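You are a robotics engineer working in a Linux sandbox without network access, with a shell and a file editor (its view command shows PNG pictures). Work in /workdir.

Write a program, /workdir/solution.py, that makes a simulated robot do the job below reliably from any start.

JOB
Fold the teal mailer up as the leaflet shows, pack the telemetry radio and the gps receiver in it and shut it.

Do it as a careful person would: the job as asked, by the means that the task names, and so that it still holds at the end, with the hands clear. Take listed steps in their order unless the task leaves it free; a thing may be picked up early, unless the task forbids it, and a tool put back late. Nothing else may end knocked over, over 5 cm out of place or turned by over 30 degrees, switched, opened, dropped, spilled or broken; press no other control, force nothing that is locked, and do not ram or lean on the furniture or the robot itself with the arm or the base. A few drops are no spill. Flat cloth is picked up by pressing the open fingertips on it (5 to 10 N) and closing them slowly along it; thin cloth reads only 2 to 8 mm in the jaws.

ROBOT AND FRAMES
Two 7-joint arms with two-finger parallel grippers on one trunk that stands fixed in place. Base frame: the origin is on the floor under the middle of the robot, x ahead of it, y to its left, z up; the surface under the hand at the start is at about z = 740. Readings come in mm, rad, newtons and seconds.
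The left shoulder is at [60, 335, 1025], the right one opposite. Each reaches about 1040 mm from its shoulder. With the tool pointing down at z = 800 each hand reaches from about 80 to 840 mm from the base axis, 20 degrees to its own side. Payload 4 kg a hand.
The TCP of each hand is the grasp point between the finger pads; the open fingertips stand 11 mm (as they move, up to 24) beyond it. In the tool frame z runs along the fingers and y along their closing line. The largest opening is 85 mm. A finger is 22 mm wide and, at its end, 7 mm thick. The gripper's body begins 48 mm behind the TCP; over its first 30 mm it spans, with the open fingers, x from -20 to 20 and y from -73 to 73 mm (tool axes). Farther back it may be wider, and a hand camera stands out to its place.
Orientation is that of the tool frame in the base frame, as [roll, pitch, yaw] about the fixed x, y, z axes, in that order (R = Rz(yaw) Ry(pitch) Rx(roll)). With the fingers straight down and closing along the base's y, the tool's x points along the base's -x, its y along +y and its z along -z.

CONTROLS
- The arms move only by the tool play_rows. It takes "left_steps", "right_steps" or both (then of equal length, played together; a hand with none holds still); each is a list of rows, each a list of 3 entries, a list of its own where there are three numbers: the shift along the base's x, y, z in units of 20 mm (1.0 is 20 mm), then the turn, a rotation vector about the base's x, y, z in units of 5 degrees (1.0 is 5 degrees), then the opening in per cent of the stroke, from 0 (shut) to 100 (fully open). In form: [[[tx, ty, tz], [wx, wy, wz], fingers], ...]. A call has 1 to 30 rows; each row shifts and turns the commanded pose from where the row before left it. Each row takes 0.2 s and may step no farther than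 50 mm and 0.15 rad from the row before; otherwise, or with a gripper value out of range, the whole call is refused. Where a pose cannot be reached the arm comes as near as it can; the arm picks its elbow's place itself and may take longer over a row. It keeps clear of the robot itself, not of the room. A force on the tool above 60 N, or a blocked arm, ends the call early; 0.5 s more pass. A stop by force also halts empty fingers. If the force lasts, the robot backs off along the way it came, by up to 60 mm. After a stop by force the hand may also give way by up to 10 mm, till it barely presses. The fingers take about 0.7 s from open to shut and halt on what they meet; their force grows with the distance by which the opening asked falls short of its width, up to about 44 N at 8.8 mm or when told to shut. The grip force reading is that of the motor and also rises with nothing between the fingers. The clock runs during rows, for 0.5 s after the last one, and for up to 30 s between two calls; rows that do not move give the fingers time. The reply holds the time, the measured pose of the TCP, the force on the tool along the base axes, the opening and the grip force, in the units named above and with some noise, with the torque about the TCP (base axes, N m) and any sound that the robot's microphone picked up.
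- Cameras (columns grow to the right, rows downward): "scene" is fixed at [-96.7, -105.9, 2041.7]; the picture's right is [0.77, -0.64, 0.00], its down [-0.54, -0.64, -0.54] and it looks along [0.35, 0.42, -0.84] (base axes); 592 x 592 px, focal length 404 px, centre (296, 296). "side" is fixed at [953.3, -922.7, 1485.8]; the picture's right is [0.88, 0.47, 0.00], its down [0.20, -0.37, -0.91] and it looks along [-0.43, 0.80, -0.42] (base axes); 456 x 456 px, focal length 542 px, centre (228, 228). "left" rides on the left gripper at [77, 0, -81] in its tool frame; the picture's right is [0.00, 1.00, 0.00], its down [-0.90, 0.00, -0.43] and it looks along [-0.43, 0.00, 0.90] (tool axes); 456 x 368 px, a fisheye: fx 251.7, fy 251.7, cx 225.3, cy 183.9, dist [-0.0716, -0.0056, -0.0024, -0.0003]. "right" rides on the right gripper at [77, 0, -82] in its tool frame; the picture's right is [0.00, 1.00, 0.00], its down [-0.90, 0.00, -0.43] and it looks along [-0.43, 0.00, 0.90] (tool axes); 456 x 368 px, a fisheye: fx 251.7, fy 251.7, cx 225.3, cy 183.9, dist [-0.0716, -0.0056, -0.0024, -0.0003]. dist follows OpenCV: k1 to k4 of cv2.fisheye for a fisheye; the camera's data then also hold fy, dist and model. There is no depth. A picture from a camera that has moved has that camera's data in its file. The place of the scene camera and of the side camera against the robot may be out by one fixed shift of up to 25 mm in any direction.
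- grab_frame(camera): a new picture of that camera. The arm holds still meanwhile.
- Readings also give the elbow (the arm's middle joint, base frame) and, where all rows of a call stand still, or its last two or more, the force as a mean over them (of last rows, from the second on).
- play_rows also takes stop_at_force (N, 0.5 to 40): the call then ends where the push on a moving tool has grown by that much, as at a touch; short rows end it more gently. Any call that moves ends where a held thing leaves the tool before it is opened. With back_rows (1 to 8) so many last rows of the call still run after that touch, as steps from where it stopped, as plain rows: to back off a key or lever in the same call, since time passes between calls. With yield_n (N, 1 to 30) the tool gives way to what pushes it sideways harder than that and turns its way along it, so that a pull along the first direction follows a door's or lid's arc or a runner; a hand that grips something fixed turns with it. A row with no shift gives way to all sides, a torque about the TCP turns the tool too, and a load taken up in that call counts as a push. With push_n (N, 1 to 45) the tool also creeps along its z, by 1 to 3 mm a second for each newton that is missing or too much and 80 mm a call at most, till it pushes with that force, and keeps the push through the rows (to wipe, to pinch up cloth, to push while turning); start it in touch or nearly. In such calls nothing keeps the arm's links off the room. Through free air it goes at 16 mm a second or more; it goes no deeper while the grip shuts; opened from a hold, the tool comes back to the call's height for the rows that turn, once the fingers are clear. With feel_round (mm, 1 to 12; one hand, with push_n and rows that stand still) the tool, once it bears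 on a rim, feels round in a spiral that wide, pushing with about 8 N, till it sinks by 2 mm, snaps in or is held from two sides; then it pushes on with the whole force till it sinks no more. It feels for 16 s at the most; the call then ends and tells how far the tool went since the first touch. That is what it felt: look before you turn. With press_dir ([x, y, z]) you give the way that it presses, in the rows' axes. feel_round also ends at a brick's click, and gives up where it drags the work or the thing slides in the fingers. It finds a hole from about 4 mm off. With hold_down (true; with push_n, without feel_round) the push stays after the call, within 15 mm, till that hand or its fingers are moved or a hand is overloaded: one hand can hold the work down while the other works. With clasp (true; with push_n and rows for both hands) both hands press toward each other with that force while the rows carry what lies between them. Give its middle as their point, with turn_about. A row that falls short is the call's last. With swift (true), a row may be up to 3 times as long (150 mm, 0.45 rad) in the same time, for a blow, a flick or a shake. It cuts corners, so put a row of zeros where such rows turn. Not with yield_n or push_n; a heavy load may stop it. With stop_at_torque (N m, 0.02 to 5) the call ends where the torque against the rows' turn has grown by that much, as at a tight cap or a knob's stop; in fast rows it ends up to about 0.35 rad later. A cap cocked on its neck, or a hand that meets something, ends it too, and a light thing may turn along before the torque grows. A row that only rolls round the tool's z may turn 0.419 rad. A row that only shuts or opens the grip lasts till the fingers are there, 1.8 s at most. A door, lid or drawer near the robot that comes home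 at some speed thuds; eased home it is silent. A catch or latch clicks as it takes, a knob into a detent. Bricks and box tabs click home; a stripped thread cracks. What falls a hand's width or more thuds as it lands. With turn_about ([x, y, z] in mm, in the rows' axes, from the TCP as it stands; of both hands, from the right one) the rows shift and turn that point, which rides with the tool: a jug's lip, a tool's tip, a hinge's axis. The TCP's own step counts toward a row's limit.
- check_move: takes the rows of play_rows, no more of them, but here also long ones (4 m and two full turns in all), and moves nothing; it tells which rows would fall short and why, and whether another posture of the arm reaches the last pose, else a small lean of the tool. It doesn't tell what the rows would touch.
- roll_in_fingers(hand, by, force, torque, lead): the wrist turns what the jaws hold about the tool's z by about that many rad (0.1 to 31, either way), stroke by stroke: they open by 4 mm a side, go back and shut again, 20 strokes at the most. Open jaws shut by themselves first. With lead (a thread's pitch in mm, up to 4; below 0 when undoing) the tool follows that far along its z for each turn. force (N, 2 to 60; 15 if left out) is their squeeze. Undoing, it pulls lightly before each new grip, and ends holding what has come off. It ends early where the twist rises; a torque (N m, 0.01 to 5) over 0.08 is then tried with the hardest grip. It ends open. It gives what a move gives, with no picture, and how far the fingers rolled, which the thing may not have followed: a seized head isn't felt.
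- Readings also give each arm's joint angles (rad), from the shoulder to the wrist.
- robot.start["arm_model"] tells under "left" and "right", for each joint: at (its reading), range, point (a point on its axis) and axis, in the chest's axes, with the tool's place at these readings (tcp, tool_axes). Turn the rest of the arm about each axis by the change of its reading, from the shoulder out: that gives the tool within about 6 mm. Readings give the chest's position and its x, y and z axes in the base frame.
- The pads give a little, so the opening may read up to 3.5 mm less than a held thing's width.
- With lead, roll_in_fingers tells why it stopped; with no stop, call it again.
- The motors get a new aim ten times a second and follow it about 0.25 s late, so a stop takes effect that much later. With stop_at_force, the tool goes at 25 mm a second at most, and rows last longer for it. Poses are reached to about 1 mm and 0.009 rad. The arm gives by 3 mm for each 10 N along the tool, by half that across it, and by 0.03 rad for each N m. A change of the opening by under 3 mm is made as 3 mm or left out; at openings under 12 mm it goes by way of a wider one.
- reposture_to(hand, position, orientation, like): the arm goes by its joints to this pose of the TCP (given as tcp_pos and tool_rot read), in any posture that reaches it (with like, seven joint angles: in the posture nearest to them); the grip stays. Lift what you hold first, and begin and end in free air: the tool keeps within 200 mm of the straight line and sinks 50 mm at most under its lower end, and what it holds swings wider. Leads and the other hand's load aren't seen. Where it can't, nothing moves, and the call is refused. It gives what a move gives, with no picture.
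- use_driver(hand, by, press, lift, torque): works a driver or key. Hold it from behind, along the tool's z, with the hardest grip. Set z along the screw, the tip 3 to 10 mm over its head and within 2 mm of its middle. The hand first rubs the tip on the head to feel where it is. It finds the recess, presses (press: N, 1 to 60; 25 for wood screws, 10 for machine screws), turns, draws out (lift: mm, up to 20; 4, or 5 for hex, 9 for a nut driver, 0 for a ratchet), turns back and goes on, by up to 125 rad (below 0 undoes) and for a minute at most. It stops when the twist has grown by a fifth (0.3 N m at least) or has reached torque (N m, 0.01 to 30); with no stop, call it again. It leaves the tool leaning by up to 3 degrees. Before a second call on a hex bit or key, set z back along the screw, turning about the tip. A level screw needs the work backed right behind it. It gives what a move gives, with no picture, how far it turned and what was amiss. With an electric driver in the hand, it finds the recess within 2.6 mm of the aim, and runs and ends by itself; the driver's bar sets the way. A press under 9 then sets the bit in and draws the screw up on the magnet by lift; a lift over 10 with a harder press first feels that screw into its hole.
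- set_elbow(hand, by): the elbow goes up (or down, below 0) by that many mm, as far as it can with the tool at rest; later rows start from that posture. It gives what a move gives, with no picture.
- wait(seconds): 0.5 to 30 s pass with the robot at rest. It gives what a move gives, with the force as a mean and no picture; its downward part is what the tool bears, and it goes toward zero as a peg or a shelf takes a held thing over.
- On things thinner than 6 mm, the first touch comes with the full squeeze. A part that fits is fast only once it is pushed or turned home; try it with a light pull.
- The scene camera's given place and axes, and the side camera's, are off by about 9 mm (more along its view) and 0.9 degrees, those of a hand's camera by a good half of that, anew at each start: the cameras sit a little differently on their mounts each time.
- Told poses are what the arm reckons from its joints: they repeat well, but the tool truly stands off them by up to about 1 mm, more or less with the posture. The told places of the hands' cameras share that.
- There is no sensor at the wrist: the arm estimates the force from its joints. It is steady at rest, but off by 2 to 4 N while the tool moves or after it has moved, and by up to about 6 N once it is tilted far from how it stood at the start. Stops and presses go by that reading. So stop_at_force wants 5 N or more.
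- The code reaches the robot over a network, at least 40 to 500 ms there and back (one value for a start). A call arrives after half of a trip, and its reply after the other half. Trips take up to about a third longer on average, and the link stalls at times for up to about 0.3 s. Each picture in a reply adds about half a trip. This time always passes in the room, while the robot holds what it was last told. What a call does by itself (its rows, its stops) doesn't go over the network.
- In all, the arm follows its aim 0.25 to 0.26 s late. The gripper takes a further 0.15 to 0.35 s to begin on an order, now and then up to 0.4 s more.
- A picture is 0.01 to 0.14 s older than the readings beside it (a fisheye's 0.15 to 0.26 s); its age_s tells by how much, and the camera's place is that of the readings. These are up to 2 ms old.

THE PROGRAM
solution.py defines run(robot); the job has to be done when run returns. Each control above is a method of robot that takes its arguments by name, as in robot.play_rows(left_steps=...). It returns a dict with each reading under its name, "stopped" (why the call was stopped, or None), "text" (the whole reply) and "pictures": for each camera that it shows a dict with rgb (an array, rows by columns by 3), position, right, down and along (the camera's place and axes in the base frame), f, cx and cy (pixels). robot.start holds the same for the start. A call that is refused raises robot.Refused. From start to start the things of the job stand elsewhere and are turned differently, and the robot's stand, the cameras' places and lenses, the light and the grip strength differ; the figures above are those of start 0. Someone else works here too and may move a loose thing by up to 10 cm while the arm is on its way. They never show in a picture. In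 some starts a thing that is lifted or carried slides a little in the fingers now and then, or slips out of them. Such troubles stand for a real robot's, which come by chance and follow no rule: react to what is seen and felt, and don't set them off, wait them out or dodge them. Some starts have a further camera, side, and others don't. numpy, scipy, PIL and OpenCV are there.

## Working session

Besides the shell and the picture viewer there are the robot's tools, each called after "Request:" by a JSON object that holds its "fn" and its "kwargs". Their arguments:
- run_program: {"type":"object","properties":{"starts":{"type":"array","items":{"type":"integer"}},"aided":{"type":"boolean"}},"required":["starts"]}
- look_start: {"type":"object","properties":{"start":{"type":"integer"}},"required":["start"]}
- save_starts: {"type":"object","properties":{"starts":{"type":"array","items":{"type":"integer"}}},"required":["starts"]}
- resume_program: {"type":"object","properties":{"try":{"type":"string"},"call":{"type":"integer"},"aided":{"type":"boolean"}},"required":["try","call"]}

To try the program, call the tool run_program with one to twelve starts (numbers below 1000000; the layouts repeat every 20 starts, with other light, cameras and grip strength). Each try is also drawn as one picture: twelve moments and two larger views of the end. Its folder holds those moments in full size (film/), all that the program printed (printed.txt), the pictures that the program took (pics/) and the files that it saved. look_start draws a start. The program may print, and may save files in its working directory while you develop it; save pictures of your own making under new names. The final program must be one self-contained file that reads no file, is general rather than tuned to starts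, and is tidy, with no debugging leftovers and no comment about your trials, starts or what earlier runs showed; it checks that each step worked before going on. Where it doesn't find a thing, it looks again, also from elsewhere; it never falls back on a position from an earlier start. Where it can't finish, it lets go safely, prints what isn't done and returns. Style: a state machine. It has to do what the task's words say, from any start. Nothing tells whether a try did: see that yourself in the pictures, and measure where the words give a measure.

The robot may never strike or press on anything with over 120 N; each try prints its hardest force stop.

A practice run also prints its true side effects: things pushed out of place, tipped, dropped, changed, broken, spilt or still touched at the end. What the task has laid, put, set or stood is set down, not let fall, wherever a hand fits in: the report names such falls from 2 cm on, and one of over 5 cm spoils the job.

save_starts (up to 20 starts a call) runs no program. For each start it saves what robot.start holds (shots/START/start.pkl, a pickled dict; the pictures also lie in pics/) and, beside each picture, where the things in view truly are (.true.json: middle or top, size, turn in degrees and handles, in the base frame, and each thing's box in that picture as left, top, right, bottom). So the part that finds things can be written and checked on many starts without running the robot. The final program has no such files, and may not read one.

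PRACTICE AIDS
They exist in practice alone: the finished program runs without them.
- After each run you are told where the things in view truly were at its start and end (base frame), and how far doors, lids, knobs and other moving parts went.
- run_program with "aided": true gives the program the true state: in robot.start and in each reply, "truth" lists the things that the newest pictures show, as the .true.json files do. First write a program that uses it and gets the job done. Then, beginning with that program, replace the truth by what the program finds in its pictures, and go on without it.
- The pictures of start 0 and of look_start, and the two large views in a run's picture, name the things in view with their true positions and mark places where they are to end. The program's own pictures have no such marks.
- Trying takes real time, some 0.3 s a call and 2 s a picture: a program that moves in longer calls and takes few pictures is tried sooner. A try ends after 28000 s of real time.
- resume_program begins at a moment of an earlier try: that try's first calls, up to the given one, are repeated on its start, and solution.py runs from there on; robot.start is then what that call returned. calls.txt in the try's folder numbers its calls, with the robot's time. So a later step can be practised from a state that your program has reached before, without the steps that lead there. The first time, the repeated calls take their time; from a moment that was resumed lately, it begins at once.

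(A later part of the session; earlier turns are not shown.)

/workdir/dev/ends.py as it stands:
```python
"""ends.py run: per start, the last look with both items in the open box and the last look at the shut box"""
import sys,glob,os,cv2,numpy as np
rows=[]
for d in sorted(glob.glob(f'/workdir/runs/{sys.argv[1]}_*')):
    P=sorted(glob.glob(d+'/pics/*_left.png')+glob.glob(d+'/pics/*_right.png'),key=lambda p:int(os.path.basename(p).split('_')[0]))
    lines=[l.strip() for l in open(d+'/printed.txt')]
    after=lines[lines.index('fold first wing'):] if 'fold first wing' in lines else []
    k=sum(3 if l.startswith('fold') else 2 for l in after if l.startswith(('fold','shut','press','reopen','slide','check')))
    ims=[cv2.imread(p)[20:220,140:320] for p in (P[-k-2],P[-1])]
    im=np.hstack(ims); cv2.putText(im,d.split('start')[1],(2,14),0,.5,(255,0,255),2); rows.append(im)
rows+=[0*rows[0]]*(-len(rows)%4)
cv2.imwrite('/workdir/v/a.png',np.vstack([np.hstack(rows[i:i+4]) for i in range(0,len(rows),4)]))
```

Request:
{"fn": "run_program", "kwargs": {"starts": [250,251,252,253,254,255,256,257,258,259]}}

```text
start 250: the program ran to its end; ended at 909 s after 389 calls; force stops 0; side effects: none; picture: runs/083_start250/film.png
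truly, at the start (base frame, mm): teal mailer middle [403.0, 94.0, 741.0], turned 147.0 degrees; telemetry radio middle [481.0, 309.0, 748.0], turned -92.0 degrees; teal mailer inside top [401.0, 91.0, 743.0], turned 147.0 degrees; gps receiver middle [413.0, -278.0, 748.0], turned -87.0 degrees; teal mailer left lid wing middle [397.0, -99.0, 741.0], turned to 0.0 degrees (shut 90.0, open 0.0); teal mailer left back ear middle [451.0, -33.0, 741.0], turned to 0.0 degrees (shut 90.0, open 0.0); teal mailer left inner wall middle [558.0, -4.0, 741.0], turned to 0.0 degrees (shut 90.0, open 0.0); teal mailer left wall top middle [531.0, 13.0, 741.0], turned to 0.0 degrees (shut 90.0, open 0.0); teal mailer left outer wall middle [503.0, 31.0, 741.0], turned to -0.0 degrees (shut 90.0, open 0.0); teal mailer lid middle [314.0, -45.0, 741.0], turned to -0.0 degrees (shut 90.0, open 0.0); teal mailer back wall middle [358.0, 24.0, 741.0], turned to -0.0 degrees (shut 90.0, open 0.0); teal mailer tuck flap middle [272.0, -111.0, 741.0], turned to -0.0 degrees (shut 90.0, open 0.0); teal mailer left front ear middle [539.0, 105.0, 741.0], turned to -0.0 degrees (shut 90.0, open 0.0); teal mailer right front ear middle [356.0, 222.0, 741.0], turned to -0.0 degrees (shut 90.0, open 0.0); teal mailer front wall middle [448.0, 164.0, 741.0], turned to 0.0 degrees (shut 90.0, open 0.0); teal mailer right lid wing middle [231.0, 8.0, 741.0], turned to -0.0 degrees (shut 90.0, open 0.0)
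truly, at the end (base frame, mm): teal mailer middle [511.0, 6.0, 741.0], turned -95.0 degrees; telemetry radio middle [505.0, 25.0, 751.0], turned -149.0 degrees; teal mailer inside top [515.0, 6.0, 743.0], turned -95.0 degrees; gps receiver middle [523.0, -25.0, 751.0], turned -101.0 degrees; teal mailer left wall top middle [518.0, 91.0, 801.0], turned to 89.0 degrees (shut 90.0, open 0.0); teal mailer right wall top middle [504.0, -79.0, 800.0], turned to 92.0 degrees (shut 90.0, open 0.0); teal mailer left outer wall middle [518.0, 95.0, 771.0], turned to 89.5 degrees (shut 90.0, open 0.0); teal mailer right outer wall middle [504.0, -82.0, 771.0], turned to 89.5 degrees (shut 90.0, open 0.0); teal mailer left back ear middle [548.0, 89.0, 769.0], turned to 89.5 degrees (shut 90.0, open 0.0); teal mailer right back ear middle [534.0, -81.0, 769.0], turned to 89.5 degrees (shut 90.0, open 0.0); teal mailer left lid wing middle [518.0, 79.0, 777.0], turned to 100.8 degrees (shut 90.0, open 0.0); teal mailer left inner wall middle [518.0, 87.0, 772.0], turned to 90.3 degrees (shut 90.0, open 0.0); teal mailer right lid wing middle [506.0, -66.0, 777.0], turned to 103.3 degrees (shut 90.0, open 0.0); teal mailer right inner wall middle [504.0, -75.0, 771.0], turned to 87.3 degrees (shut 90.0, open 0.0); teal mailer right front ear middle [473.0, -76.0, 770.0], turned to 89.5 degrees (shut 90.0, open 0.0); teal mailer left front ear middle [488.0, 94.0, 770.0], turned to 89.5 degrees (shut 90.0, open 0.0)
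truly, parts that move: teal mailer left lid wing turns from 90 (shut) to 0 (open) degrees: 0 at the start, 0 to 172 on the way, 100.8 at the end; teal mailer left back ear turns from 90 (shut) to 0 (open) degrees: 0 at the start, -23.3 to 162.7 on the way, 89.5 at the end; teal mailer left inner wall turns from 90 (shut) to 0 (open) degrees: 0 at the start, 0 to 130.8 on the way, 90.3 at the end; teal mailer left wall top turns from 90 (shut) to 0 (open) degrees: 0 at the start, 0 to 93 on the way, 89 at the end; teal mailer left outer wall turns from 90 (shut) to 0 (open) degrees: -0 at the start, -0.1 to 90.9 on the way, 89.5 at the end; teal mailer lid turns from 90 (shut) to 0 (open) degrees: -0 at the start, -0 to 91.5 on the way, 91.5 at the end; teal mailer back wall turns from 90 (shut) to 0 (open) degrees: -0 at the start, -0 to 146.4 on the way, 91 at the end; teal mailer tuck flap turns from 90 (shut) to 0 (open) degrees: -0 at the start, -0 to 109.8 on the way, 88.1 at the end
survey
park gps receiver
slide
slide
slide
slide
bend tuck
raise lid
slide
bend front
raise front
bend inner right
bend inner left
fold ears left
right walls left
roll wall left
fold ears right
roll wall right
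pack telemetry radio
pack gps receiver
fold first wing
fold wing and tuck
shut lid
press lid
The mailer is folded, packed and shut.

start 251: the program ran to its end; ended at 858 s after 377 calls; force stops 0; side effects: none; picture: runs/083_start251/film.png
truly, at the start (base frame, mm): teal mailer middle [532.0, -214.0, 741.0], turned -34.0 degrees; telemetry radio middle [455.0, 176.0, 748.0], turned 117.0 degrees; teal mailer inside top [534.0, -211.0, 743.0], turned -34.0 degrees; gps receiver middle [597.0, -456.0, 748.0], turned -39.0 degrees; teal mailer left lid wing middle [542.0, -22.0, 741.0], turned to 0.0 degrees (shut 90.0, open 0.0); teal mailer left back ear middle [487.0, -86.0, 741.0], turned to 0.0 degrees (shut 90.0, open 0.0); teal mailer left inner wall middle [380.0, -112.0, 741.0], turned to 0.0 degrees (shut 90.0, open 0.0); teal mailer left wall top middle [406.0, -130.0, 741.0], turned to 0.0 degrees (shut 90.0, open 0.0); teal mailer left outer wall middle [434.0, -149.0, 741.0], turned to -0.0 degrees (shut 90.0, open 0.0); teal mailer lid middle [624.0, -77.0, 741.0], turned to -0.0 degrees (shut 90.0, open 0.0); teal mailer tuck flap middle [667.0, -12.0, 741.0], turned to -0.0 degrees (shut 90.0, open 0.0); teal mailer back wall middle [578.0, -145.0, 741.0], turned to -0.0 degrees (shut 90.0, open 0.0); teal mailer right front ear middle [576.0, -343.0, 741.0], turned to -0.0 degrees (shut 90.0, open 0.0); teal mailer front wall middle [485.0, -283.0, 741.0], turned to 0.0 degrees (shut 90.0, open 0.0); teal mailer left front ear middle [396.0, -222.0, 741.0], turned to -0.0 degrees (shut 90.0, open 0.0); teal mailer right lid wing middle [706.0, -131.0, 741.0], turned to 0.0 degrees (shut 90.0, open 0.0)
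truly, at the end (base frame, mm): teal mailer middle [522.0, 7.0, 741.0], turned -92.0 degrees; telemetry radio middle [526.0, 36.0, 751.0], turned 32.0 degrees; teal mailer inside top [526.0, 7.0, 743.0], turned -92.0 degrees; gps receiver middle [533.0, -21.0, 751.0], turned -17.0 degrees; teal mailer right wall top middle [518.0, -78.0, 800.0], turned to 90.7 degrees (shut 90.0, open 0.0); teal mailer left wall top middle [525.0, 92.0, 801.0], turned to 88.5 degrees (shut 90.0, open 0.0); teal mailer right outer wall middle [518.0, -81.0, 771.0], turned to 89.5 degrees (shut 90.0, open 0.0); teal mailer left outer wall middle [525.0, 96.0, 771.0], turned to 89.5 degrees (shut 90.0, open 0.0); teal mailer right back ear middle [548.0, -79.0, 769.0], turned to 89.5 degrees (shut 90.0, open 0.0); teal mailer right lid wing middle [519.0, -65.0, 777.0], turned to 103.3 degrees (shut 90.0, open 0.0); teal mailer right inner wall middle [518.0, -74.0, 771.0], turned to 88.7 degrees (shut 90.0, open 0.0); teal mailer left back ear middle [555.0, 91.0, 769.0], turned to 89.5 degrees (shut 90.0, open 0.0); teal mailer left lid wing middle [526.0, 80.0, 777.0], turned to 100.6 degrees (shut 90.0, open 0.0); teal mailer left inner wall middle [525.0, 89.0, 772.0], turned to 90.8 degrees (shut 90.0, open 0.0); teal mailer right front ear middle [487.0, -77.0, 770.0], turned to 89.5 degrees (shut 90.0, open 0.0); teal mailer left front ear middle [495.0, 94.0, 770.0], turned to 89.5 degrees (shut 90.0, open 0.0)
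truly, parts that move: teal mailer left lid wing turns from 90 (shut) to 0 (open) degrees: 0 at the start, 0 to 172 on the way, 100.6 at the end; teal mailer left back ear turns from 90 (shut) to 0 (open) degrees: 0 at the start, -21.2 to 162.8 on the way, 89.5 at the end; teal mailer left inner wall turns from 90 (shut) to 0 (open) degrees: 0 at the start, 0 to 133.7 on the way, 90.8 at the end; teal mailer left wall top turns from 90 (shut) to 0 (open) degrees: 0 at the start, 0 to 92.5 on the way, 88.5 at the end; teal mailer left outer wall turns from 90 (shut) to 0 (open) degrees: -0 at the start, -0.1 to 90.7 on the way, 89.5 at the end; teal mailer lid turns from 90 (shut) to 0 (open) degrees: -0 at the start, -0 to 91.4 on the way, 91.4 at the end; teal mailer tuck flap turns from 90 (shut) to 0 (open) degrees: -0 at the start, -0 to 110 on the way, 88.1 at the end; teal mailer back wall turns from 90 (shut) to 0 (open) degrees: -0 at the start, -0 to 145.6 on the way, 91.1 at the end
survey
park telemetry radio
slide
slide
bend tuck
raise lid
slide
bend front
raise front
bend inner right
bend inner left
fold ears left
right walls left
roll wall left
fold ears right
roll wall right
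pack telemetry radio
pack gps receiver
fold first wing
fold wing and tuck
shut lid
press lid
The mailer is folded, packed and shut.

start 252: the program ran to its end; ended at 770 s after 363 calls; force stops 0; side effects: none; picture: runs/083_start252/film.png
truly, at the start (base frame, mm): teal mailer middle [429.0, 70.0, 741.0], turned -72.0 degrees; telemetry radio middle [549.0, 310.0, 748.0], turned 161.0 degrees; teal mailer inside top [433.0, 71.0, 743.0], turned -72.0 degrees; gps receiver middle [694.0, -42.0, 748.0], turned -33.0 degrees; teal mailer left back ear middle [475.0, 199.0, 741.0], turned to 0.0 degrees (shut 90.0, open 0.0); teal mailer left lid wing middle [557.0, 214.0, 741.0], turned to 0.0 degrees (shut 90.0, open 0.0); teal mailer left inner wall middle [374.0, 245.0, 741.0], turned to 0.0 degrees (shut 90.0, open 0.0); teal mailer left wall top middle [383.0, 214.0, 741.0], turned to 0.0 degrees (shut 90.0, open 0.0); teal mailer left outer wall middle [393.0, 182.0, 741.0], turned to -0.0 degrees (shut 90.0, open 0.0); teal mailer back wall middle [509.0, 95.0, 741.0], turned to -0.0 degrees (shut 90.0, open 0.0); teal mailer lid middle [587.0, 120.0, 741.0], turned to -0.0 degrees (shut 90.0, open 0.0); teal mailer left front ear middle [318.0, 149.0, 741.0], turned to -0.0 degrees (shut 90.0, open 0.0); teal mailer right inner wall middle [485.0, -104.0, 741.0], turned to 0.0 degrees (shut 90.0, open 0.0); teal mailer right wall top middle [475.0, -74.0, 741.0], turned to 0.0 degrees (shut 90.0, open 0.0); teal mailer right front ear middle [384.0, -58.0, 741.0], turned to -0.0 degrees (shut 90.0, open 0.0); teal mailer right outer wall middle [465.0, -42.0, 741.0], turned to -0.0 degrees (shut 90.0, open 0.0)
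truly, at the end (base frame, mm): teal mailer middle [500.0, 7.0, 741.0], turned -93.0 degrees; telemetry radio middle [504.0, 36.0, 751.0], turned 31.0 degrees; teal mailer inside top [504.0, 7.0, 743.0], turned -93.0 degrees; gps receiver middle [513.0, -24.0, 751.0], turned -36.0 degrees; teal mailer left wall top middle [505.0, 92.0, 801.0], turned to 86.3 degrees (shut 90.0, open 0.0); teal mailer right wall top middle [495.0, -78.0, 801.0], turned to 90.4 degrees (shut 90.0, open 0.0); teal mailer left outer wall middle [505.0, 96.0, 771.0], turned to 89.5 degrees (shut 90.0, open 0.0); teal mailer left back ear middle [535.0, 90.0, 769.0], turned to 89.5 degrees (shut 90.0, open 0.0); teal mailer left lid wing middle [505.0, 80.0, 777.0], turned to 100.5 degrees (shut 90.0, open 0.0); teal mailer left inner wall middle [505.0, 88.0, 772.0], turned to 93.0 degrees (shut 90.0, open 0.0); teal mailer right outer wall middle [495.0, -81.0, 771.0], turned to 89.5 degrees (shut 90.0, open 0.0); teal mailer right back ear middle [525.0, -80.0, 769.0], turned to 89.5 degrees (shut 90.0, open 0.0); teal mailer right lid wing middle [497.0, -65.0, 777.0], turned to 103.3 degrees (shut 90.0, open 0.0); teal mailer right inner wall middle [495.0, -74.0, 771.0], turned to 88.9 degrees (shut 90.0, open 0.0); teal mailer left front ear middle [474.0, 94.0, 770.0], turned to 89.5 degrees (shut 90.0, open 0.0); teal mailer right front ear middle [465.0, -76.0, 770.0], turned to 89.5 degrees (shut 90.0, open 0.0)
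truly, parts that move: teal mailer left back ear turns from 90 (shut) to 0 (open) degrees: 0 at the start, -14.3 to 162.4 on the way, 89.5 at the end; teal mailer left lid wing turns from 90 (shut) to 0 (open) degrees: 0 at the start, 0 to 172 on the way, 100.5 at the end; teal mailer left inner wall turns from 90 (shut) to 0 (open) degrees: 0 at the start, 0 to 128 on the way, 93 at the end; teal mailer left wall top turns from 90 (shut) to 0 (open) degrees: 0 at the start, 0 to 90.4 on the way, 86.3 at the end; teal mailer left outer wall turns from 90 (shut) to 0 (open) degrees: -0 at the start, -0.1 to 90.9 on the way, 89.5 at the end; teal mailer back wall turns from 90 (shut) to 0 (open) degrees: -0 at the start, -0 to 143 on the way, 91.2 at the end; teal mailer lid turns from 90 (shut) to 0 (open) degrees: -0 at the start, -0.6 to 91.3 on the way, 91.3 at the end; teal mailer left front ear turns from 90 (shut) to 0 (open) degrees: -0 at the start, -18.4 to 163.5 on the way, 89.5 at the end
survey
park gps receiver
slide
bend tuck
raise lid
slide
bend front
raise front
bend inner right
bend inner left
fold ears left
right walls left
roll wall left
fold ears right
roll wall right
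pack telemetry radio
pack gps receiver
fold first wing
fold wing and tuck
shut lid
press lid
The mailer is folded, packed and shut.

start 253: the program ran to its end; ended at 882 s after 388 calls; force stops 0; side effects: none; picture: runs/083_start253/film.png
truly, at the start (base frame, mm): teal mailer middle [537.0, -39.0, 741.0], turned -115.0 degrees; telemetry radio middle [473.0, 221.0, 748.0], turned 11.0 degrees; teal mailer inside top [541.0, -41.0, 743.0], turned -115.0 degrees; gps receiver middle [551.0, -268.0, 748.0], turned -102.0 degrees; teal mailer left front ear middle [509.0, 94.0, 741.0], turned to -0.0 degrees (shut 90.0, open 0.0); teal mailer left inner wall middle [615.0, 127.0, 741.0], turned to 0.0 degrees (shut 90.0, open 0.0); teal mailer left wall top middle [601.0, 97.0, 741.0], turned to 0.0 degrees (shut 90.0, open 0.0); teal mailer left outer wall middle [587.0, 67.0, 741.0], turned to -0.0 degrees (shut 90.0, open 0.0); teal mailer right inner wall middle [460.0, -205.0, 741.0], turned to 0.0 degrees (shut 90.0, open 0.0); teal mailer right wall top middle [474.0, -176.0, 741.0], turned to 0.0 degrees (shut 90.0, open 0.0); teal mailer right outer wall middle [488.0, -146.0, 741.0], turned to -0.0 degrees (shut 90.0, open 0.0); teal mailer right back ear middle [566.0, -173.0, 741.0], turned to 0.0 degrees (shut 90.0, open 0.0); teal mailer front wall middle [462.0, -4.0, 741.0], turned to 0.0 degrees (shut 90.0, open 0.0); teal mailer left back ear middle [658.0, 24.0, 741.0], turned to 0.0 degrees (shut 90.0, open 0.0); teal mailer right front ear middle [417.0, -103.0, 741.0], turned to -0.0 degrees (shut 90.0, open 0.0); teal mailer right lid wing middle [646.0, -199.0, 741.0], turned to 0.0 degrees (shut 90.0, open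 0.0)
truly, at the end (base frame, mm): teal mailer middle [518.0, 6.0, 741.0], turned -93.0 degrees; telemetry radio middle [526.0, 34.0, 751.0], turned 31.0 degrees; teal mailer inside top [522.0, 6.0, 743.0], turned -93.0 degrees; gps receiver middle [532.0, -23.0, 751.0], turned -90.0 degrees; teal mailer left wall top middle [523.0, 91.0, 801.0], turned to 87.5 degrees (shut 90.0, open 0.0); teal mailer right wall top middle [513.0, -79.0, 800.0], turned to 91.1 degrees (shut 90.0, open 0.0); teal mailer left outer wall middle [523.0, 95.0, 771.0], turned to 89.5 degrees (shut 90.0, open 0.0); teal mailer right outer wall middle [513.0, -82.0, 771.0], turned to 89.5 degrees (shut 90.0, open 0.0); teal mailer left back ear middle [552.0, 90.0, 769.0], turned to 89.5 degrees (shut 90.0, open 0.0); teal mailer right back ear middle [542.0, -80.0, 769.0], turned to 89.5 degrees (shut 90.0, open 0.0); teal mailer left lid wing middle [523.0, 79.0, 777.0], turned to 100.8 degrees (shut 90.0, open 0.0); teal mailer left inner wall middle [523.0, 88.0, 772.0], turned to 91.8 degrees (shut 90.0, open 0.0); teal mailer right lid wing middle [514.0, -66.0, 777.0], turned to 103.3 degrees (shut 90.0, open 0.0); teal mailer right inner wall middle [513.0, -75.0, 771.0], turned to 88.2 degrees (shut 90.0, open 0.0); teal mailer left front ear middle [492.0, 93.0, 770.0], turned to 89.5 degrees (shut 90.0, open 0.0); teal mailer right front ear middle [482.0, -77.0, 770.0], turned to 89.7 degrees (shut 90.0, open 0.0)
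truly, parts that move: teal mailer left front ear turns from 90 (shut) to 0 (open) degrees: -0 at the start, -14.4 to 161.6 on the way, 89.5 at the end; teal mailer left inner wall turns from 90 (shut) to 0 (open) degrees: 0 at the start, 0 to 131 on the way, 91.8 at the end; teal mailer left wall top turns from 90 (shut) to 0 (open) degrees: 0 at the start, 0 to 91.8 on the way, 87.5 at the end; teal mailer left outer wall turns from 90 (shut) to 0 (open) degrees: -0 at the start, -0.1 to 90.8 on the way, 89.5 at the end; teal mailer right inner wall turns from 90 (shut) to 0 (open) degrees: 0 at the start, 0 to 135.8 on the way, 88.2 at the end; teal mailer right wall top turns from 90 (shut) to 0 (open) degrees: 0 at the start, 0 to 92.3 on the way, 91.1 at the end; teal mailer right outer wall turns from 90 (shut) to 0 (open) degrees: -0 at the start, -0 to 90.6 on the way, 89.5 at the end; teal mailer right back ear turns from 90 (shut) to 0 (open) degrees: 0 at the start, -18.6 to 163.9 on the way, 89.5 at the end
survey
park gps receiver
park telemetry radio
slide
slide
bend tuck
raise lid
slide
bend front
raise front
bend inner right
bend inner left
fold ears left
right walls left
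roll wall left
fold ears right
roll wall right
pack telemetry radio
pack gps receiver
fold first wing
fold wing and tuck
shut lid
press lid
The mailer is folded, packed and shut.

start 254: the program ran to its end; ended at 826 s after 377 calls; force stops 0; side effects: none; picture: runs/083_start254/film.png
truly, at the start (base frame, mm): teal mailer middle [570.0, -25.0, 741.0], turned -132.0 degrees; telemetry radio middle [525.0, 203.0, 748.0], turned -58.0 degrees; teal mailer inside top [573.0, -28.0, 743.0], turned -132.0 degrees; gps receiver middle [625.0, -354.0, 748.0], turned 137.0 degrees; teal mailer right inner wall middle [448.0, -162.0, 741.0], turned to 0.0 degrees (shut 90.0, open 0.0); teal mailer right wall top middle [470.0, -138.0, 741.0], turned to 0.0 degrees (shut 90.0, open 0.0); teal mailer right back ear middle [559.0, -161.0, 741.0], turned to 0.0 degrees (shut 90.0, open 0.0); teal mailer right outer wall middle [492.0, -113.0, 741.0], turned to -0.0 degrees (shut 90.0, open 0.0); teal mailer right lid wing middle [628.0, -209.0, 741.0], turned to 0.0 degrees (shut 90.0, open 0.0); teal mailer front wall middle [508.0, 30.0, 741.0], turned to 0.0 degrees (shut 90.0, open 0.0); teal mailer left front ear middle [581.0, 111.0, 741.0], turned to -0.0 degrees (shut 90.0, open 0.0); teal mailer right front ear middle [437.0, -51.0, 741.0], turned to -0.0 degrees (shut 90.0, open 0.0); teal mailer back wall middle [633.0, -81.0, 741.0], turned to -0.0 degrees (shut 90.0, open 0.0); teal mailer lid middle [694.0, -135.0, 741.0], turned to -0.0 degrees (shut 90.0, open 0.0); teal mailer left outer wall middle [649.0, 63.0, 741.0], turned to -0.0 degrees (shut 90.0, open 0.0); teal mailer left wall top middle [671.0, 88.0, 741.0],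 turned to 0.0 degrees (shut 90.0, open 0.0)
truly, at the end (base frame, mm): teal mailer middle [519.0, 7.0, 741.0], turned -96.0 degrees; telemetry radio middle [519.0, 26.0, 751.0], turned -152.0 degrees; teal mailer inside top [523.0, 7.0, 743.0], turned -96.0 degrees; gps receiver middle [531.0, -22.0, 751.0], turned 142.0 degrees; teal mailer left wall top middle [528.0, 92.0, 801.0], turned to 87.3 degrees (shut 90.0, open 0.0); teal mailer right wall top middle [511.0, -77.0, 800.0], turned to 91.2 degrees (shut 90.0, open 0.0); teal mailer left outer wall middle [528.0, 95.0, 771.0], turned to 89.5 degrees (shut 90.0, open 0.0); teal mailer right outer wall middle [511.0, -81.0, 771.0], turned to 89.5 degrees (shut 90.0, open 0.0); teal mailer left back ear middle [558.0, 89.0, 769.0], turned to 89.5 degrees (shut 90.0, open 0.0); teal mailer left lid wing middle [528.0, 80.0, 777.0], turned to 100.7 degrees (shut 90.0, open 0.0); teal mailer left inner wall middle [528.0, 88.0, 772.0], turned to 92.0 degrees (shut 90.0, open 0.0); teal mailer right back ear middle [540.0, -80.0, 769.0], turned to 89.5 degrees (shut 90.0, open 0.0); teal mailer right lid wing middle [513.0, -64.0, 777.0], turned to 103.3 degrees (shut 90.0, open 0.0); teal mailer right inner wall middle [511.0, -74.0, 771.0], turned to 88.1 degrees (shut 90.0, open 0.0); teal mailer left front ear middle [498.0, 95.0, 770.0], turned to 89.5 degrees (shut 90.0, open 0.0); teal mailer right front ear middle [480.0, -74.0, 770.0], turned to 89.5 degrees (shut 90.0, open 0.0)
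truly, parts that move: teal mailer right inner wall turns from 90 (shut) to 0 (open) degrees: 0 at the start, 0 to 132.9 on the way, 88.1 at the end; teal mailer right wall top turns from 90 (shut) to 0 (open) degrees: 0 at the start, 0 to 92.4 on the way, 91.2 at the end; teal mailer right back ear turns from 90 (shut) to 0 (open) degrees: 0 at the start, -19 to 165.2 on the way, 89.5 at the end; teal mailer right outer wall turns from 90 (shut) to 0 (open) degrees: -0 at the start, -0 to 90.5 on the way, 89.5 at the end; teal mailer right lid wing turns from 90 (shut) to 0 (open) degrees: 0 at the start, -18.7 to 172 on the way, 103.3 at the end; teal mailer front wall turns from 90 (shut) to 0 (open) degrees: 0 at the start, -0.1 to 143.5 on the way, 89.3 at the end; teal mailer left front ear turns from 90 (shut) to 0 (open) degrees: -0 at the start, -19.8 to 159.5 on the way, 89.5 at the end; teal mailer right front ear turns from 90 (shut) to 0 (open) degrees: -0 at the start, -19.8 to 163.3 on the way, 89.5 at the end
survey
park telemetry radio
slide
slide
bend tuck
raise lid
slide
bend front
raise front
bend inner right
bend inner left
fold ears left
right walls left
roll wall left
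fold ears right
roll wall right
pack telemetry radio
pack gps receiver
fold first wing
fold wing and tuck
shut lid
press lid
The mailer is folded, packed and shut.

start 255: the program ran to its end; ended at 874 s after 393 calls; force stops 0; side effects: none; picture: runs/083_start255/film.png
truly, at the start (base frame, mm): teal mailer middle [502.0, -68.0, 741.0], turned -69.0 degrees; telemetry radio middle [581.0, 178.0, 748.0], turned -18.0 degrees; teal mailer inside top [506.0, -67.0, 743.0], turned -69.0 degrees; gps receiver middle [527.0, -351.0, 748.0], turned 69.0 degrees; teal mailer left back ear middle [539.0, 62.0, 741.0], turned to 0.0 degrees (shut 90.0, open 0.0); teal mailer left inner wall middle [436.0, 102.0, 741.0], turned to 0.0 degrees (shut 90.0, open 0.0); teal mailer left wall top middle [448.0, 72.0, 741.0], turned to 0.0 degrees (shut 90.0, open 0.0); teal mailer left lid wing middle [621.0, 83.0, 741.0], turned to 0.0 degrees (shut 90.0, open 0.0); teal mailer left outer wall middle [459.0, 42.0, 741.0], turned to -0.0 degrees (shut 90.0, open 0.0); teal mailer back wall middle [580.0, -38.0, 741.0], turned to -0.0 degrees (shut 90.0, open 0.0); teal mailer left front ear middle [386.0, 3.0, 741.0], turned to -0.0 degrees (shut 90.0, open 0.0); teal mailer right inner wall middle [568.0, -239.0, 741.0], turned to 0.0 degrees (shut 90.0, open 0.0); teal mailer lid middle [656.0, -9.0, 741.0], turned to -0.0 degrees (shut 90.0, open 0.0); teal mailer right wall top middle [556.0, -209.0, 741.0], turned to 0.0 degrees (shut 90.0, open 0.0); teal mailer right front ear middle [464.0, -199.0, 741.0], turned to -0.0 degrees (shut 90.0, open 0.0); teal mailer right outer wall middle [544.0, -179.0, 741.0], turned to -0.0 degrees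 (shut 90.0, open 0.0)
truly, at the end (base frame, mm): teal mailer middle [499.0, 4.0, 741.0], turned -92.0 degrees; telemetry radio middle [494.0, 23.0, 751.0], turned -148.0 degrees; teal mailer inside top [503.0, 4.0, 743.0], turned -92.0 degrees; gps receiver middle [510.0, -23.0, 751.0], turned 76.0 degrees; teal mailer left wall top middle [502.0, 89.0, 801.0], turned to 87.8 degrees (shut 90.0, open 0.0); teal mailer right wall top middle [496.0, -81.0, 800.0], turned to 91.3 degrees (shut 90.0, open 0.0); teal mailer left outer wall middle [502.0, 92.0, 771.0], turned to 89.5 degrees (shut 90.0, open 0.0); teal mailer right outer wall middle [496.0, -85.0, 771.0], turned to 89.5 degrees (shut 90.0, open 0.0); teal mailer left back ear middle [532.0, 88.0, 769.0], turned to 89.5 degrees (shut 90.0, open 0.0); teal mailer left lid wing middle [502.0, 77.0, 777.0], turned to 100.7 degrees (shut 90.0, open 0.0); teal mailer left inner wall middle [502.0, 85.0, 772.0], turned to 91.5 degrees (shut 90.0, open 0.0); teal mailer right back ear middle [525.0, -82.0, 769.0], turned to 89.5 degrees (shut 90.0, open 0.0); teal mailer right lid wing middle [497.0, -68.0, 777.0], turned to 103.3 degrees (shut 90.0, open 0.0); teal mailer right inner wall middle [496.0, -77.0, 771.0], turned to 88.0 degrees (shut 90.0, open 0.0); teal mailer left front ear middle [471.0, 90.0, 770.0], turned to 89.5 degrees (shut 90.0, open 0.0); teal mailer right front ear middle [465.0, -80.0, 770.0], turned to 89.5 degrees (shut 90.0, open 0.0)
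truly, parts that move: teal mailer left back ear turns from 90 (shut) to 0 (open) degrees: 0 at the start, -21.9 to 163.2 on the way, 89.5 at the end; teal mailer left inner wall turns from 90 (shut) to 0 (open) degrees: 0 at the start, 0 to 132.4 on the way, 91.5 at the end; teal mailer left wall top turns from 90 (shut) to 0 (open) degrees: 0 at the start, 0 to 92 on the way, 87.8 at the end; teal mailer left lid wing turns from 90 (shut) to 0 (open) degrees: 0 at the start, 0 to 172 on the way, 100.7 at the end; teal mailer left outer wall turns from 90 (shut) to 0 (open) degrees: -0 at the start, -0.1 to 90.7 on the way, 89.5 at the end; teal mailer back wall turns from 90 (shut) to 0 (open) degrees: -0 at the start, -0 to 145.9 on the way, 91.1 at the end; teal mailer left front ear turns from 90 (shut) to 0 (open) degrees: -0 at the start, -19.6 to 160.8 on the way, 89.5 at the end; teal mailer right inner wall turns from 90 (shut) to 0 (open) degrees: 0 at the start, 0 to 132.7 on the way, 88 at the end
survey
park telemetry radio
slide
slide
bend tuck
raise lid
slide
bend front
bend front
raise front
bend inner right
slide
bend inner left
fold ears left
right walls left
roll wall left
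fold ears right
roll wall right
pack telemetry radio
pack gps receiver
fold first wing
fold wing and tuck
shut lid
press lid
The mailer is folded, packed and shut.

start 256: the program ran to its end; ended at 865 s after 414 calls; force stops 0; side effects: none; picture: runs/083_start256/film.png
truly, at the start (base frame, mm): teal mailer middle [566.0, -51.0, 741.0], turned -152.0 degrees; telemetry radio middle [714.0, 232.0, 748.0], turned 149.0 degrees; teal mailer inside top [568.0, -55.0, 743.0], turned -152.0 degrees; gps receiver middle [458.0, -308.0, 748.0], turned -27.0 degrees; teal mailer right back ear middle [510.0, -175.0, 741.0], turned to 0.0 degrees (shut 90.0, open 0.0); teal mailer right lid wing middle [558.0, -244.0, 741.0], turned to 0.0 degrees (shut 90.0, open 0.0); teal mailer right wall top middle [434.0, -123.0, 741.0], turned to 0.0 degrees (shut 90.0, open 0.0); teal mailer right inner wall middle [405.0, -138.0, 741.0], turned to 0.0 degrees (shut 90.0, open 0.0); teal mailer right outer wall middle [462.0, -107.0, 741.0], turned to -0.0 degrees (shut 90.0, open 0.0); teal mailer lid middle [645.0, -197.0, 741.0], turned to -0.0 degrees (shut 90.0, open 0.0); teal mailer back wall middle [606.0, -125.0, 741.0], turned to -0.0 degrees (shut 90.0, open 0.0); teal mailer tuck flap middle [682.0, -265.0, 741.0], turned to -0.0 degrees (shut 90.0, open 0.0); teal mailer right front ear middle [432.0, -31.0, 741.0], turned to -0.0 degrees (shut 90.0, open 0.0); teal mailer left lid wing middle [732.0, -150.0, 741.0], turned to 0.0 degrees (shut 90.0, open 0.0); teal mailer front wall middle [527.0, 22.0, 741.0], turned to 0.0 degrees (shut 90.0, open 0.0); teal mailer left back ear middle [701.0, -72.0, 741.0], turned to 0.0 degrees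 (shut 90.0, open 0.0)
truly, at the end (base frame, mm): teal mailer middle [513.0, 7.0, 741.0], turned -95.0 degrees; telemetry radio middle [521.0, 34.0, 751.0], turned 28.0 degrees; teal mailer inside top [517.0, 6.0, 743.0], turned -95.0 degrees; gps receiver middle [526.0, -23.0, 751.0], turned -21.0 degrees; teal mailer left wall top middle [521.0, 92.0, 801.0], turned to 88.7 degrees (shut 90.0, open 0.0); teal mailer right wall top middle [505.0, -78.0, 800.0], turned to 91.1 degrees (shut 90.0, open 0.0); teal mailer left outer wall middle [521.0, 95.0, 771.0], turned to 89.5 degrees (shut 90.0, open 0.0); teal mailer left back ear middle [550.0, 89.0, 769.0], turned to 89.5 degrees (shut 90.0, open 0.0); teal mailer right outer wall middle [504.0, -81.0, 771.0], turned to 89.5 degrees (shut 90.0, open 0.0); teal mailer left lid wing middle [520.0, 79.0, 777.0], turned to 100.5 degrees (shut 90.0, open 0.0); teal mailer left inner wall middle [520.0, 88.0, 772.0], turned to 90.6 degrees (shut 90.0, open 0.0); teal mailer right back ear middle [534.0, -81.0, 769.0], turned to 89.5 degrees (shut 90.0, open 0.0); teal mailer right lid wing middle [506.0, -65.0, 777.0], turned to 103.3 degrees (shut 90.0, open 0.0); teal mailer right inner wall middle [505.0, -74.0, 771.0], turned to 88.2 degrees (shut 90.0, open 0.0); teal mailer left front ear middle [490.0, 94.0, 770.0], turned to 89.5 degrees (shut 90.0, open 0.0); teal mailer right front ear middle [474.0, -75.0, 770.0], turned to 89.5 degrees (shut 90.0, open 0.0)
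truly, parts that move: teal mailer right back ear turns from 90 (shut) to 0 (open) degrees: 0 at the start, -20.8 to 166.2 on the way, 89.5 at the end; teal mailer right lid wing turns from 90 (shut) to 0 (open) degrees: 0 at the start, -19.1 to 172 on the way, 103.3 at the end; teal mailer right wall top turns from 90 (shut) to 0 (open) degrees: 0 at the start, 0 to 92.4 on the way, 91.1 at the end; teal mailer right inner wall turns from 90 (shut) to 0 (open) degrees: 0 at the start, 0 to 133.3 on the way, 88.2 at the end; teal mailer right outer wall turns from 90 (shut) to 0 (open) degrees: -0 at the start, -0 to 90.6 on the way, 89.5 at the end; teal mailer lid turns from 90 (shut) to 0 (open) degrees: -0 at the start, -1.4 to 91.3 on the way, 91.3 at the end; teal mailer back wall turns from 90 (shut) to 0 (open) degrees: -0 at the start, -0 to 145.5 on the way, 91.3 at the end; teal mailer tuck flap turns from 90 (shut) to 0 (open) degrees: -0 at the start, -0 to 114.1 on the way, 88.3 at the end
survey
park gps receiver
slide
slide
slide
slide
bend tuck
raise lid
slide
bend front
raise front
bend inner right
bend inner left
fold ears left
right walls left
roll wall left
fold ears right
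roll wall right
park telemetry radio
pack telemetry radio
pack gps receiver
fold first wing
fold wing and tuck
shut lid
press lid
The mailer is folded, packed and shut.

start 257: the program ran to its end; ended at 913 s after 445 calls; force stops 0; side effects: none; picture: runs/083_start257/film.png
truly, at the start (base frame, mm): teal mailer middle [579.0, 80.0, 741.0], turned 160.0 degrees; telemetry radio middle [491.0, 300.0, 748.0], turned -59.0 degrees; teal mailer inside top [578.0, 77.0, 743.0], turned 160.0 degrees; gps receiver middle [608.0, -241.0, 748.0], turned -126.0 degrees; teal mailer right front ear middle [506.0, 195.0, 741.0], turned to -0.0 degrees (shut 90.0, open 0.0); teal mailer tuck flap middle [494.0, -148.0, 741.0], turned to -0.0 degrees (shut 90.0, open 0.0); teal mailer right outer wall middle [469.0, 122.0, 741.0], turned to -0.0 degrees (shut 90.0, open 0.0); teal mailer right wall top middle [438.0, 133.0, 741.0], turned to 0.0 degrees (shut 90.0, open 0.0); teal mailer right inner wall middle [408.0, 145.0, 741.0], turned to 0.0 degrees (shut 90.0, open 0.0); teal mailer front wall middle [608.0, 158.0, 741.0], turned to 0.0 degrees (shut 90.0, open 0.0); teal mailer right lid wing middle [429.0, -41.0, 741.0], turned to 0.0 degrees (shut 90.0, open 0.0); teal mailer lid middle [521.0, -75.0, 741.0], turned to -0.0 degrees (shut 90.0, open 0.0); teal mailer right back ear middle [449.0, 42.0, 741.0], turned to 0.0 degrees (shut 90.0, open 0.0); teal mailer left lid wing middle [614.0, -110.0, 741.0], turned to 0.0 degrees (shut 90.0, open 0.0); teal mailer back wall middle [550.0, 2.0, 741.0], turned to -0.0 degrees (shut 90.0, open 0.0); teal mailer left front ear middle [710.0, 119.0, 741.0], turned to -0.0 degrees (shut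 90.0, open 0.0)
truly, at the end (base frame, mm): teal mailer middle [503.0, 7.0, 741.0], turned -92.0 degrees; telemetry radio middle [499.0, 26.0, 751.0], turned -148.0 degrees; teal mailer inside top [507.0, 7.0, 743.0], turned -92.0 degrees; gps receiver middle [518.0, -21.0, 751.0], turned -147.0 degrees; teal mailer right wall top middle [500.0, -78.0, 800.0], turned to 91.9 degrees (shut 90.0, open 0.0); teal mailer left wall top middle [507.0, 92.0, 801.0], turned to 87.9 degrees (shut 90.0, open 0.0); teal mailer right outer wall middle [500.0, -82.0, 771.0], turned to 89.5 degrees (shut 90.0, open 0.0); teal mailer left outer wall middle [507.0, 95.0, 771.0], turned to 89.5 degrees (shut 90.0, open 0.0); teal mailer right back ear middle [530.0, -79.0, 769.0], turned to 89.5 degrees (shut 90.0, open 0.0); teal mailer right lid wing middle [501.0, -65.0, 777.0], turned to 103.3 degrees (shut 90.0, open 0.0); teal mailer right inner wall middle [500.0, -75.0, 771.0], turned to 87.4 degrees (shut 90.0, open 0.0); teal mailer left back ear middle [536.0, 91.0, 769.0], turned to 89.5 degrees (shut 90.0, open 0.0); teal mailer left lid wing middle [507.0, 80.0, 777.0], turned to 100.5 degrees (shut 90.0, open 0.0); teal mailer left inner wall middle [506.0, 88.0, 772.0], turned to 91.4 degrees (shut 90.0, open 0.0); teal mailer right front ear middle [469.0, -77.0, 770.0], turned to 89.5 degrees (shut 90.0, open 0.0); teal mailer left front ear middle [476.0, 93.0, 770.0], turned to 89.5 degrees (shut 90.0, open 0.0)
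truly, parts that move: teal mailer right front ear turns from 90 (shut) to 0 (open) degrees: -0 at the start, -22.7 to 166.3 on the way, 89.5 at the end; teal mailer tuck flap turns from 90 (shut) to 0 (open) degrees: -0 at the start, -0 to 110.4 on the way, 88 at the end; teal mailer right outer wall turns from 90 (shut) to 0 (open) degrees: -0 at the start, -0 to 90.6 on the way, 89.5 at the end; teal mailer right wall top turns from 90 (shut) to 0 (open) degrees: 0 at the start, 0 to 93.1 on the way, 91.9 at the end; teal mailer right inner wall turns from 90 (shut) to 0 (open) degrees: 0 at the start, 0 to 134.9 on the way, 87.4 at the end; teal mailer front wall turns from 90 (shut) to 0 (open) degrees: 0 at the start, 0 to 144.6 on the way, 89.4 at the end; teal mailer right lid wing turns from 90 (shut) to 0 (open) degrees: 0 at the start, -19.9 to 172 on the way, 103.3 at the end; teal mailer lid turns from 90 (shut) to 0 (open) degrees: -0 at the start, -0 to 91.5 on the way, 91.5 at the end
survey
park telemetry radio
park gps receiver
slide
slide
slide
slide
slide
slide
bend tuck
raise lid
slide
bend front
bend front
raise front
slide
bend inner right
bend inner left
fold ears left
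right walls left
roll wall left
fold ears right
roll wall right
pack telemetry radio
pack gps receiver
fold first wing
fold wing and tuck
shut lid
press lid
The mailer is folded, packed and shut.

start 258: the program ran to its end; ended at 1014 s after 386 calls; force stops 0; side effects: none; picture: runs/083_start258/film.png
truly, at the start (base frame, mm): teal mailer middle [335.0, 109.0, 741.0], turned -67.0 degrees; telemetry radio middle [402.0, 397.0, 748.0], turned 40.0 degrees; teal mailer inside top [339.0, 111.0, 743.0], turned -67.0 degrees; gps receiver middle [549.0, -101.0, 748.0], turned 52.0 degrees; teal mailer right outer wall middle [382.0, 1.0, 741.0], turned to -0.0 degrees (shut 90.0, open 0.0); teal mailer right wall top middle [395.0, -30.0, 741.0], turned to 0.0 degrees (shut 90.0, open 0.0); teal mailer right inner wall middle [407.0, -59.0, 741.0], turned to 0.0 degrees (shut 90.0, open 0.0); teal mailer right front ear middle [303.0, -23.0, 741.0], turned to -0.0 degrees (shut 90.0, open 0.0); teal mailer right back ear middle [454.0, 41.0, 741.0], turned to 0.0 degrees (shut 90.0, open 0.0); teal mailer front wall middle [259.0, 77.0, 741.0], turned to 0.0 degrees (shut 90.0, open 0.0); teal mailer left lid wing middle [449.0, 265.0, 741.0], turned to 0.0 degrees (shut 90.0, open 0.0); teal mailer back wall middle [412.0, 142.0, 741.0], turned to -0.0 degrees (shut 90.0, open 0.0); teal mailer right lid wing middle [527.0, 84.0, 741.0], turned to 0.0 degrees (shut 90.0, open 0.0); teal mailer left back ear middle [368.0, 241.0, 741.0], turned to 0.0 degrees (shut 90.0, open 0.0); teal mailer lid middle [488.0, 174.0, 741.0], turned to -0.0 degrees (shut 90.0, open 0.0); teal mailer tuck flap middle [560.0, 205.0, 741.0], turned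 to -0.0 degrees (shut 90.0, open 0.0)
truly, at the end (base frame, mm): teal mailer middle [510.0, 7.0, 741.0], turned -94.0 degrees; telemetry radio middle [516.0, 35.0, 751.0], turned 31.0 degrees; teal mailer inside top [514.0, 7.0, 743.0], turned -94.0 degrees; gps receiver middle [524.0, -21.0, 751.0], turned 47.0 degrees; teal mailer left wall top middle [516.0, 92.0, 801.0], turned to 87.4 degrees (shut 90.0, open 0.0); teal mailer right wall top middle [504.0, -78.0, 800.0], turned to 92.1 degrees (shut 90.0, open 0.0); teal mailer right outer wall middle [504.0, -81.0, 771.0], turned to 89.5 degrees (shut 90.0, open 0.0); teal mailer left outer wall middle [516.0, 95.0, 771.0], turned to 89.5 degrees (shut 90.0, open 0.0); teal mailer right back ear middle [534.0, -80.0, 769.0], turned to 89.5 degrees (shut 90.0, open 0.0); teal mailer left back ear middle [546.0, 90.0, 769.0], turned to 89.5 degrees (shut 90.0, open 0.0); teal mailer left lid wing middle [516.0, 80.0, 777.0], turned to 101.3 degrees (shut 90.0, open 0.0); teal mailer right lid wing middle [506.0, -65.0, 777.0], turned to 103.3 degrees (shut 90.0, open 0.0); teal mailer left inner wall middle [516.0, 88.0, 772.0], turned to 91.9 degrees (shut 90.0, open 0.0); teal mailer right inner wall middle [504.0, -74.0, 771.0], turned to 87.2 degrees (shut 90.0, open 0.0); teal mailer right front ear middle [473.0, -76.0, 770.0], turned to 89.5 degrees (shut 90.0, open 0.0); teal mailer left front ear middle [485.0, 94.0, 770.0], turned to 89.5 degrees (shut 90.0, open 0.0)
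truly, parts that move: teal mailer right outer wall turns from 90 (shut) to 0 (open) degrees: -0 at the start, -0 to 90.6 on the way, 89.5 at the end; teal mailer right wall top turns from 90 (shut) to 0 (open) degrees: 0 at the start, 0 to 93.4 on the way, 92.1 at the end; teal mailer right inner wall turns from 90 (shut) to 0 (open) degrees: 0 at the start, 0 to 134.1 on the way, 87.2 at the end; teal mailer right front ear turns from 90 (shut) to 0 (open) degrees: -0 at the start, -18.6 to 166.9 on the way, 89.5 at the end; teal mailer right back ear turns from 90 (shut) to 0 (open) degrees: 0 at the start, -16.1 to 164.1 on the way, 89.5 at the end; teal mailer front wall turns from 90 (shut) to 0 (open) degrees: 0 at the start, 0 to 143.1 on the way, 89.3 at the end; teal mailer left lid wing turns from 90 (shut) to 0 (open) degrees: 0 at the start, 0 to 172 on the way, 101.3 at the end; teal mailer back wall turns from 90 (shut) to 0 (open) degrees: -0 at the start, -0 to 143.5 on the way, 91 at the end
survey
park gps receiver
slide
slide
bend tuck
raise lid
slide
bend front
raise front
bend inner right
bend inner left
fold ears left
right walls left
roll wall left
fold ears right
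roll wall right
park telemetry radio
pack telemetry radio
pack gps receiver
fold first wing
fold wing and tuck
shut lid
press lid
The mailer is folded, packed and shut.

start 259: the program ran to its end; ended at 850 s after 361 calls; force stops 0; side effects: none; picture: runs/083_start259/film.png
truly, at the start (base frame, mm): teal mailer middle [379.0, 11.0, 741.0], turned -97.0 degrees; telemetry radio middle [421.0, 246.0, 748.0], turned -126.0 degrees; teal mailer inside top [383.0, 10.0, 743.0], turned -97.0 degrees; gps receiver middle [548.0, -337.0, 748.0], turned -169.0 degrees; teal mailer right lid wing middle [531.0, -108.0, 741.0], turned to 0.0 degrees (shut 90.0, open 0.0); teal mailer right back ear middle [447.0, -108.0, 741.0], turned to 0.0 degrees (shut 90.0, open 0.0); teal mailer left back ear middle [474.0, 108.0, 741.0], turned to 0.0 degrees (shut 90.0, open 0.0); teal mailer left outer wall middle [394.0, 128.0, 741.0], turned to -0.0 degrees (shut 90.0, open 0.0); teal mailer left wall top middle [398.0, 160.0, 741.0], turned to 0.0 degrees (shut 90.0, open 0.0); teal mailer right inner wall middle [356.0, -171.0, 741.0], turned to 0.0 degrees (shut 90.0, open 0.0); teal mailer left inner wall middle [402.0, 192.0, 741.0], turned to 0.0 degrees (shut 90.0, open 0.0); teal mailer right wall top middle [360.0, -139.0, 741.0], turned to 0.0 degrees (shut 90.0, open 0.0); teal mailer right outer wall middle [364.0, -107.0, 741.0], turned to -0.0 degrees (shut 90.0, open 0.0); teal mailer left lid wing middle [556.0, 87.0, 741.0], turned to 0.0 degrees (shut 90.0, open 0.0); teal mailer left front ear middle [311.0, 129.0, 741.0], turned to -0.0 degrees (shut 90.0, open 0.0); teal mailer back wall middle [462.0, 0.0, 741.0], turned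 to -0.0 degrees (shut 90.0, open 0.0)
truly, at the end (base frame, mm): teal mailer middle [517.0, 5.0, 741.0], turned -95.0 degrees; telemetry radio middle [512.0, 24.0, 751.0], turned -150.0 degrees; teal mailer inside top [521.0, 5.0, 743.0], turned -95.0 degrees; gps receiver middle [529.0, -25.0, 751.0], turned -165.0 degrees; teal mailer left wall top middle [525.0, 90.0, 801.0], turned to 87.0 degrees (shut 90.0, open 0.0); teal mailer right wall top middle [509.0, -80.0, 800.0], turned to 91.6 degrees (shut 90.0, open 0.0); teal mailer left outer wall middle [526.0, 93.0, 771.0], turned to 89.5 degrees (shut 90.0, open 0.0); teal mailer right outer wall middle [509.0, -83.0, 771.0], turned to 89.5 degrees (shut 90.0, open 0.0); teal mailer left back ear middle [555.0, 87.0, 769.0], turned to 89.5 degrees (shut 90.0, open 0.0); teal mailer left lid wing middle [525.0, 78.0, 777.0], turned to 100.8 degrees (shut 90.0, open 0.0); teal mailer left inner wall middle [525.0, 86.0, 772.0], turned to 92.3 degrees (shut 90.0, open 0.0); teal mailer right back ear middle [539.0, -82.0, 769.0], turned to 89.5 degrees (shut 90.0, open 0.0); teal mailer right lid wing middle [511.0, -67.0, 777.0], turned to 103.3 degrees (shut 90.0, open 0.0); teal mailer right inner wall middle [509.0, -76.0, 771.0], turned to 87.7 degrees (shut 90.0, open 0.0); teal mailer left front ear middle [495.0, 93.0, 770.0], turned to 89.5 degrees (shut 90.0, open 0.0); teal mailer right front ear middle [479.0, -77.0, 770.0], turned to 89.5 degrees (shut 90.0, open 0.0)
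truly, parts that move: teal mailer right lid wing turns from 90 (shut) to 0 (open) degrees: 0 at the start, -17.7 to 172 on the way, 103.3 at the end; teal mailer right back ear turns from 90 (shut) to 0 (open) degrees: 0 at the start, -18.9 to 163.2 on the way, 89.5 at the end; teal mailer left back ear turns from 90 (shut) to 0 (open) degrees: 0 at the start, -18.9 to 161.5 on the way, 89.5 at the end; teal mailer left outer wall turns from 90 (shut) to 0 (open) degrees: -0 at the start, -0.1 to 90.5 on the way, 89.5 at the end; teal mailer left wall top turns from 90 (shut) to 0 (open) degrees: 0 at the start, 0 to 91.2 on the way, 87 at the end; teal mailer right inner wall turns from 90 (shut) to 0 (open) degrees: 0 at the start, 0 to 135.4 on the way, 87.7 at the end; teal mailer left inner wall turns from 90 (shut) to 0 (open) degrees: 0 at the start, 0 to 132.8 on the way, 92.3 at the end; teal mailer right wall top turns from 90 (shut) to 0 (open) degrees: 0 at the start, 0 to 92.8 on the way, 91.6 at the end
survey
park telemetry radio
slide
bend tuck
raise lid
slide
bend front
raise front
bend inner right
bend inner left
fold ears left
right walls left
roll wall left
fold ears right
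roll wall right
pack telemetry radio
pack gps receiver
fold first wing
fold wing and tuck
shut lid
press lid
The mailer is folded, packed and shut.
```

```bash
cd /workdir && cmp solution.py v/cand3.py && echo same && ls -d runs/083_* && python3 dev/ends.py 083 && ls runs/083_start256 && for s in 255 256 257 258; do echo "== $s"; tail -n 12 runs/083_start$s/printed.txt | tr '\n' ';'; echo; done
```

```text
same
runs/083_start250
runs/083_start251
runs/083_start252
runs/083_start253
runs/083_start254
runs/083_start255
runs/083_start256
runs/083_start257
runs/083_start258
runs/083_start259
calls.txt
film
film.png
pics
printed.txt
solution.py
== 255
fold ears left;right walls left;roll wall left;fold ears right;roll wall right;pack telemetry radio;pack gps receiver;fold first wing;fold wing and tuck;shut lid;press lid;The mailer is folded, packed and shut.;
== 256
right walls left;roll wall left;fold ears right;roll wall right;park telemetry radio;pack telemetry radio;pack gps receiver;fold first wing;fold wing and tuck;shut lid;press lid;The mailer is folded, packed and shut.;
== 257
fold ears left;right walls left;roll wall left;fold ears right;roll wall right;pack telemetry radio;pack gps receiver;fold first wing;fold wing and tuck;shut lid;press lid;The mailer is folded, packed and shut.;
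== 258
right walls left;roll wall left;fold ears right;roll wall right;park telemetry radio;pack telemetry radio;pack gps receiver;fold first wing;fold wing and tuck;shut lid;press lid;The mailer is folded, packed and shut.;
```

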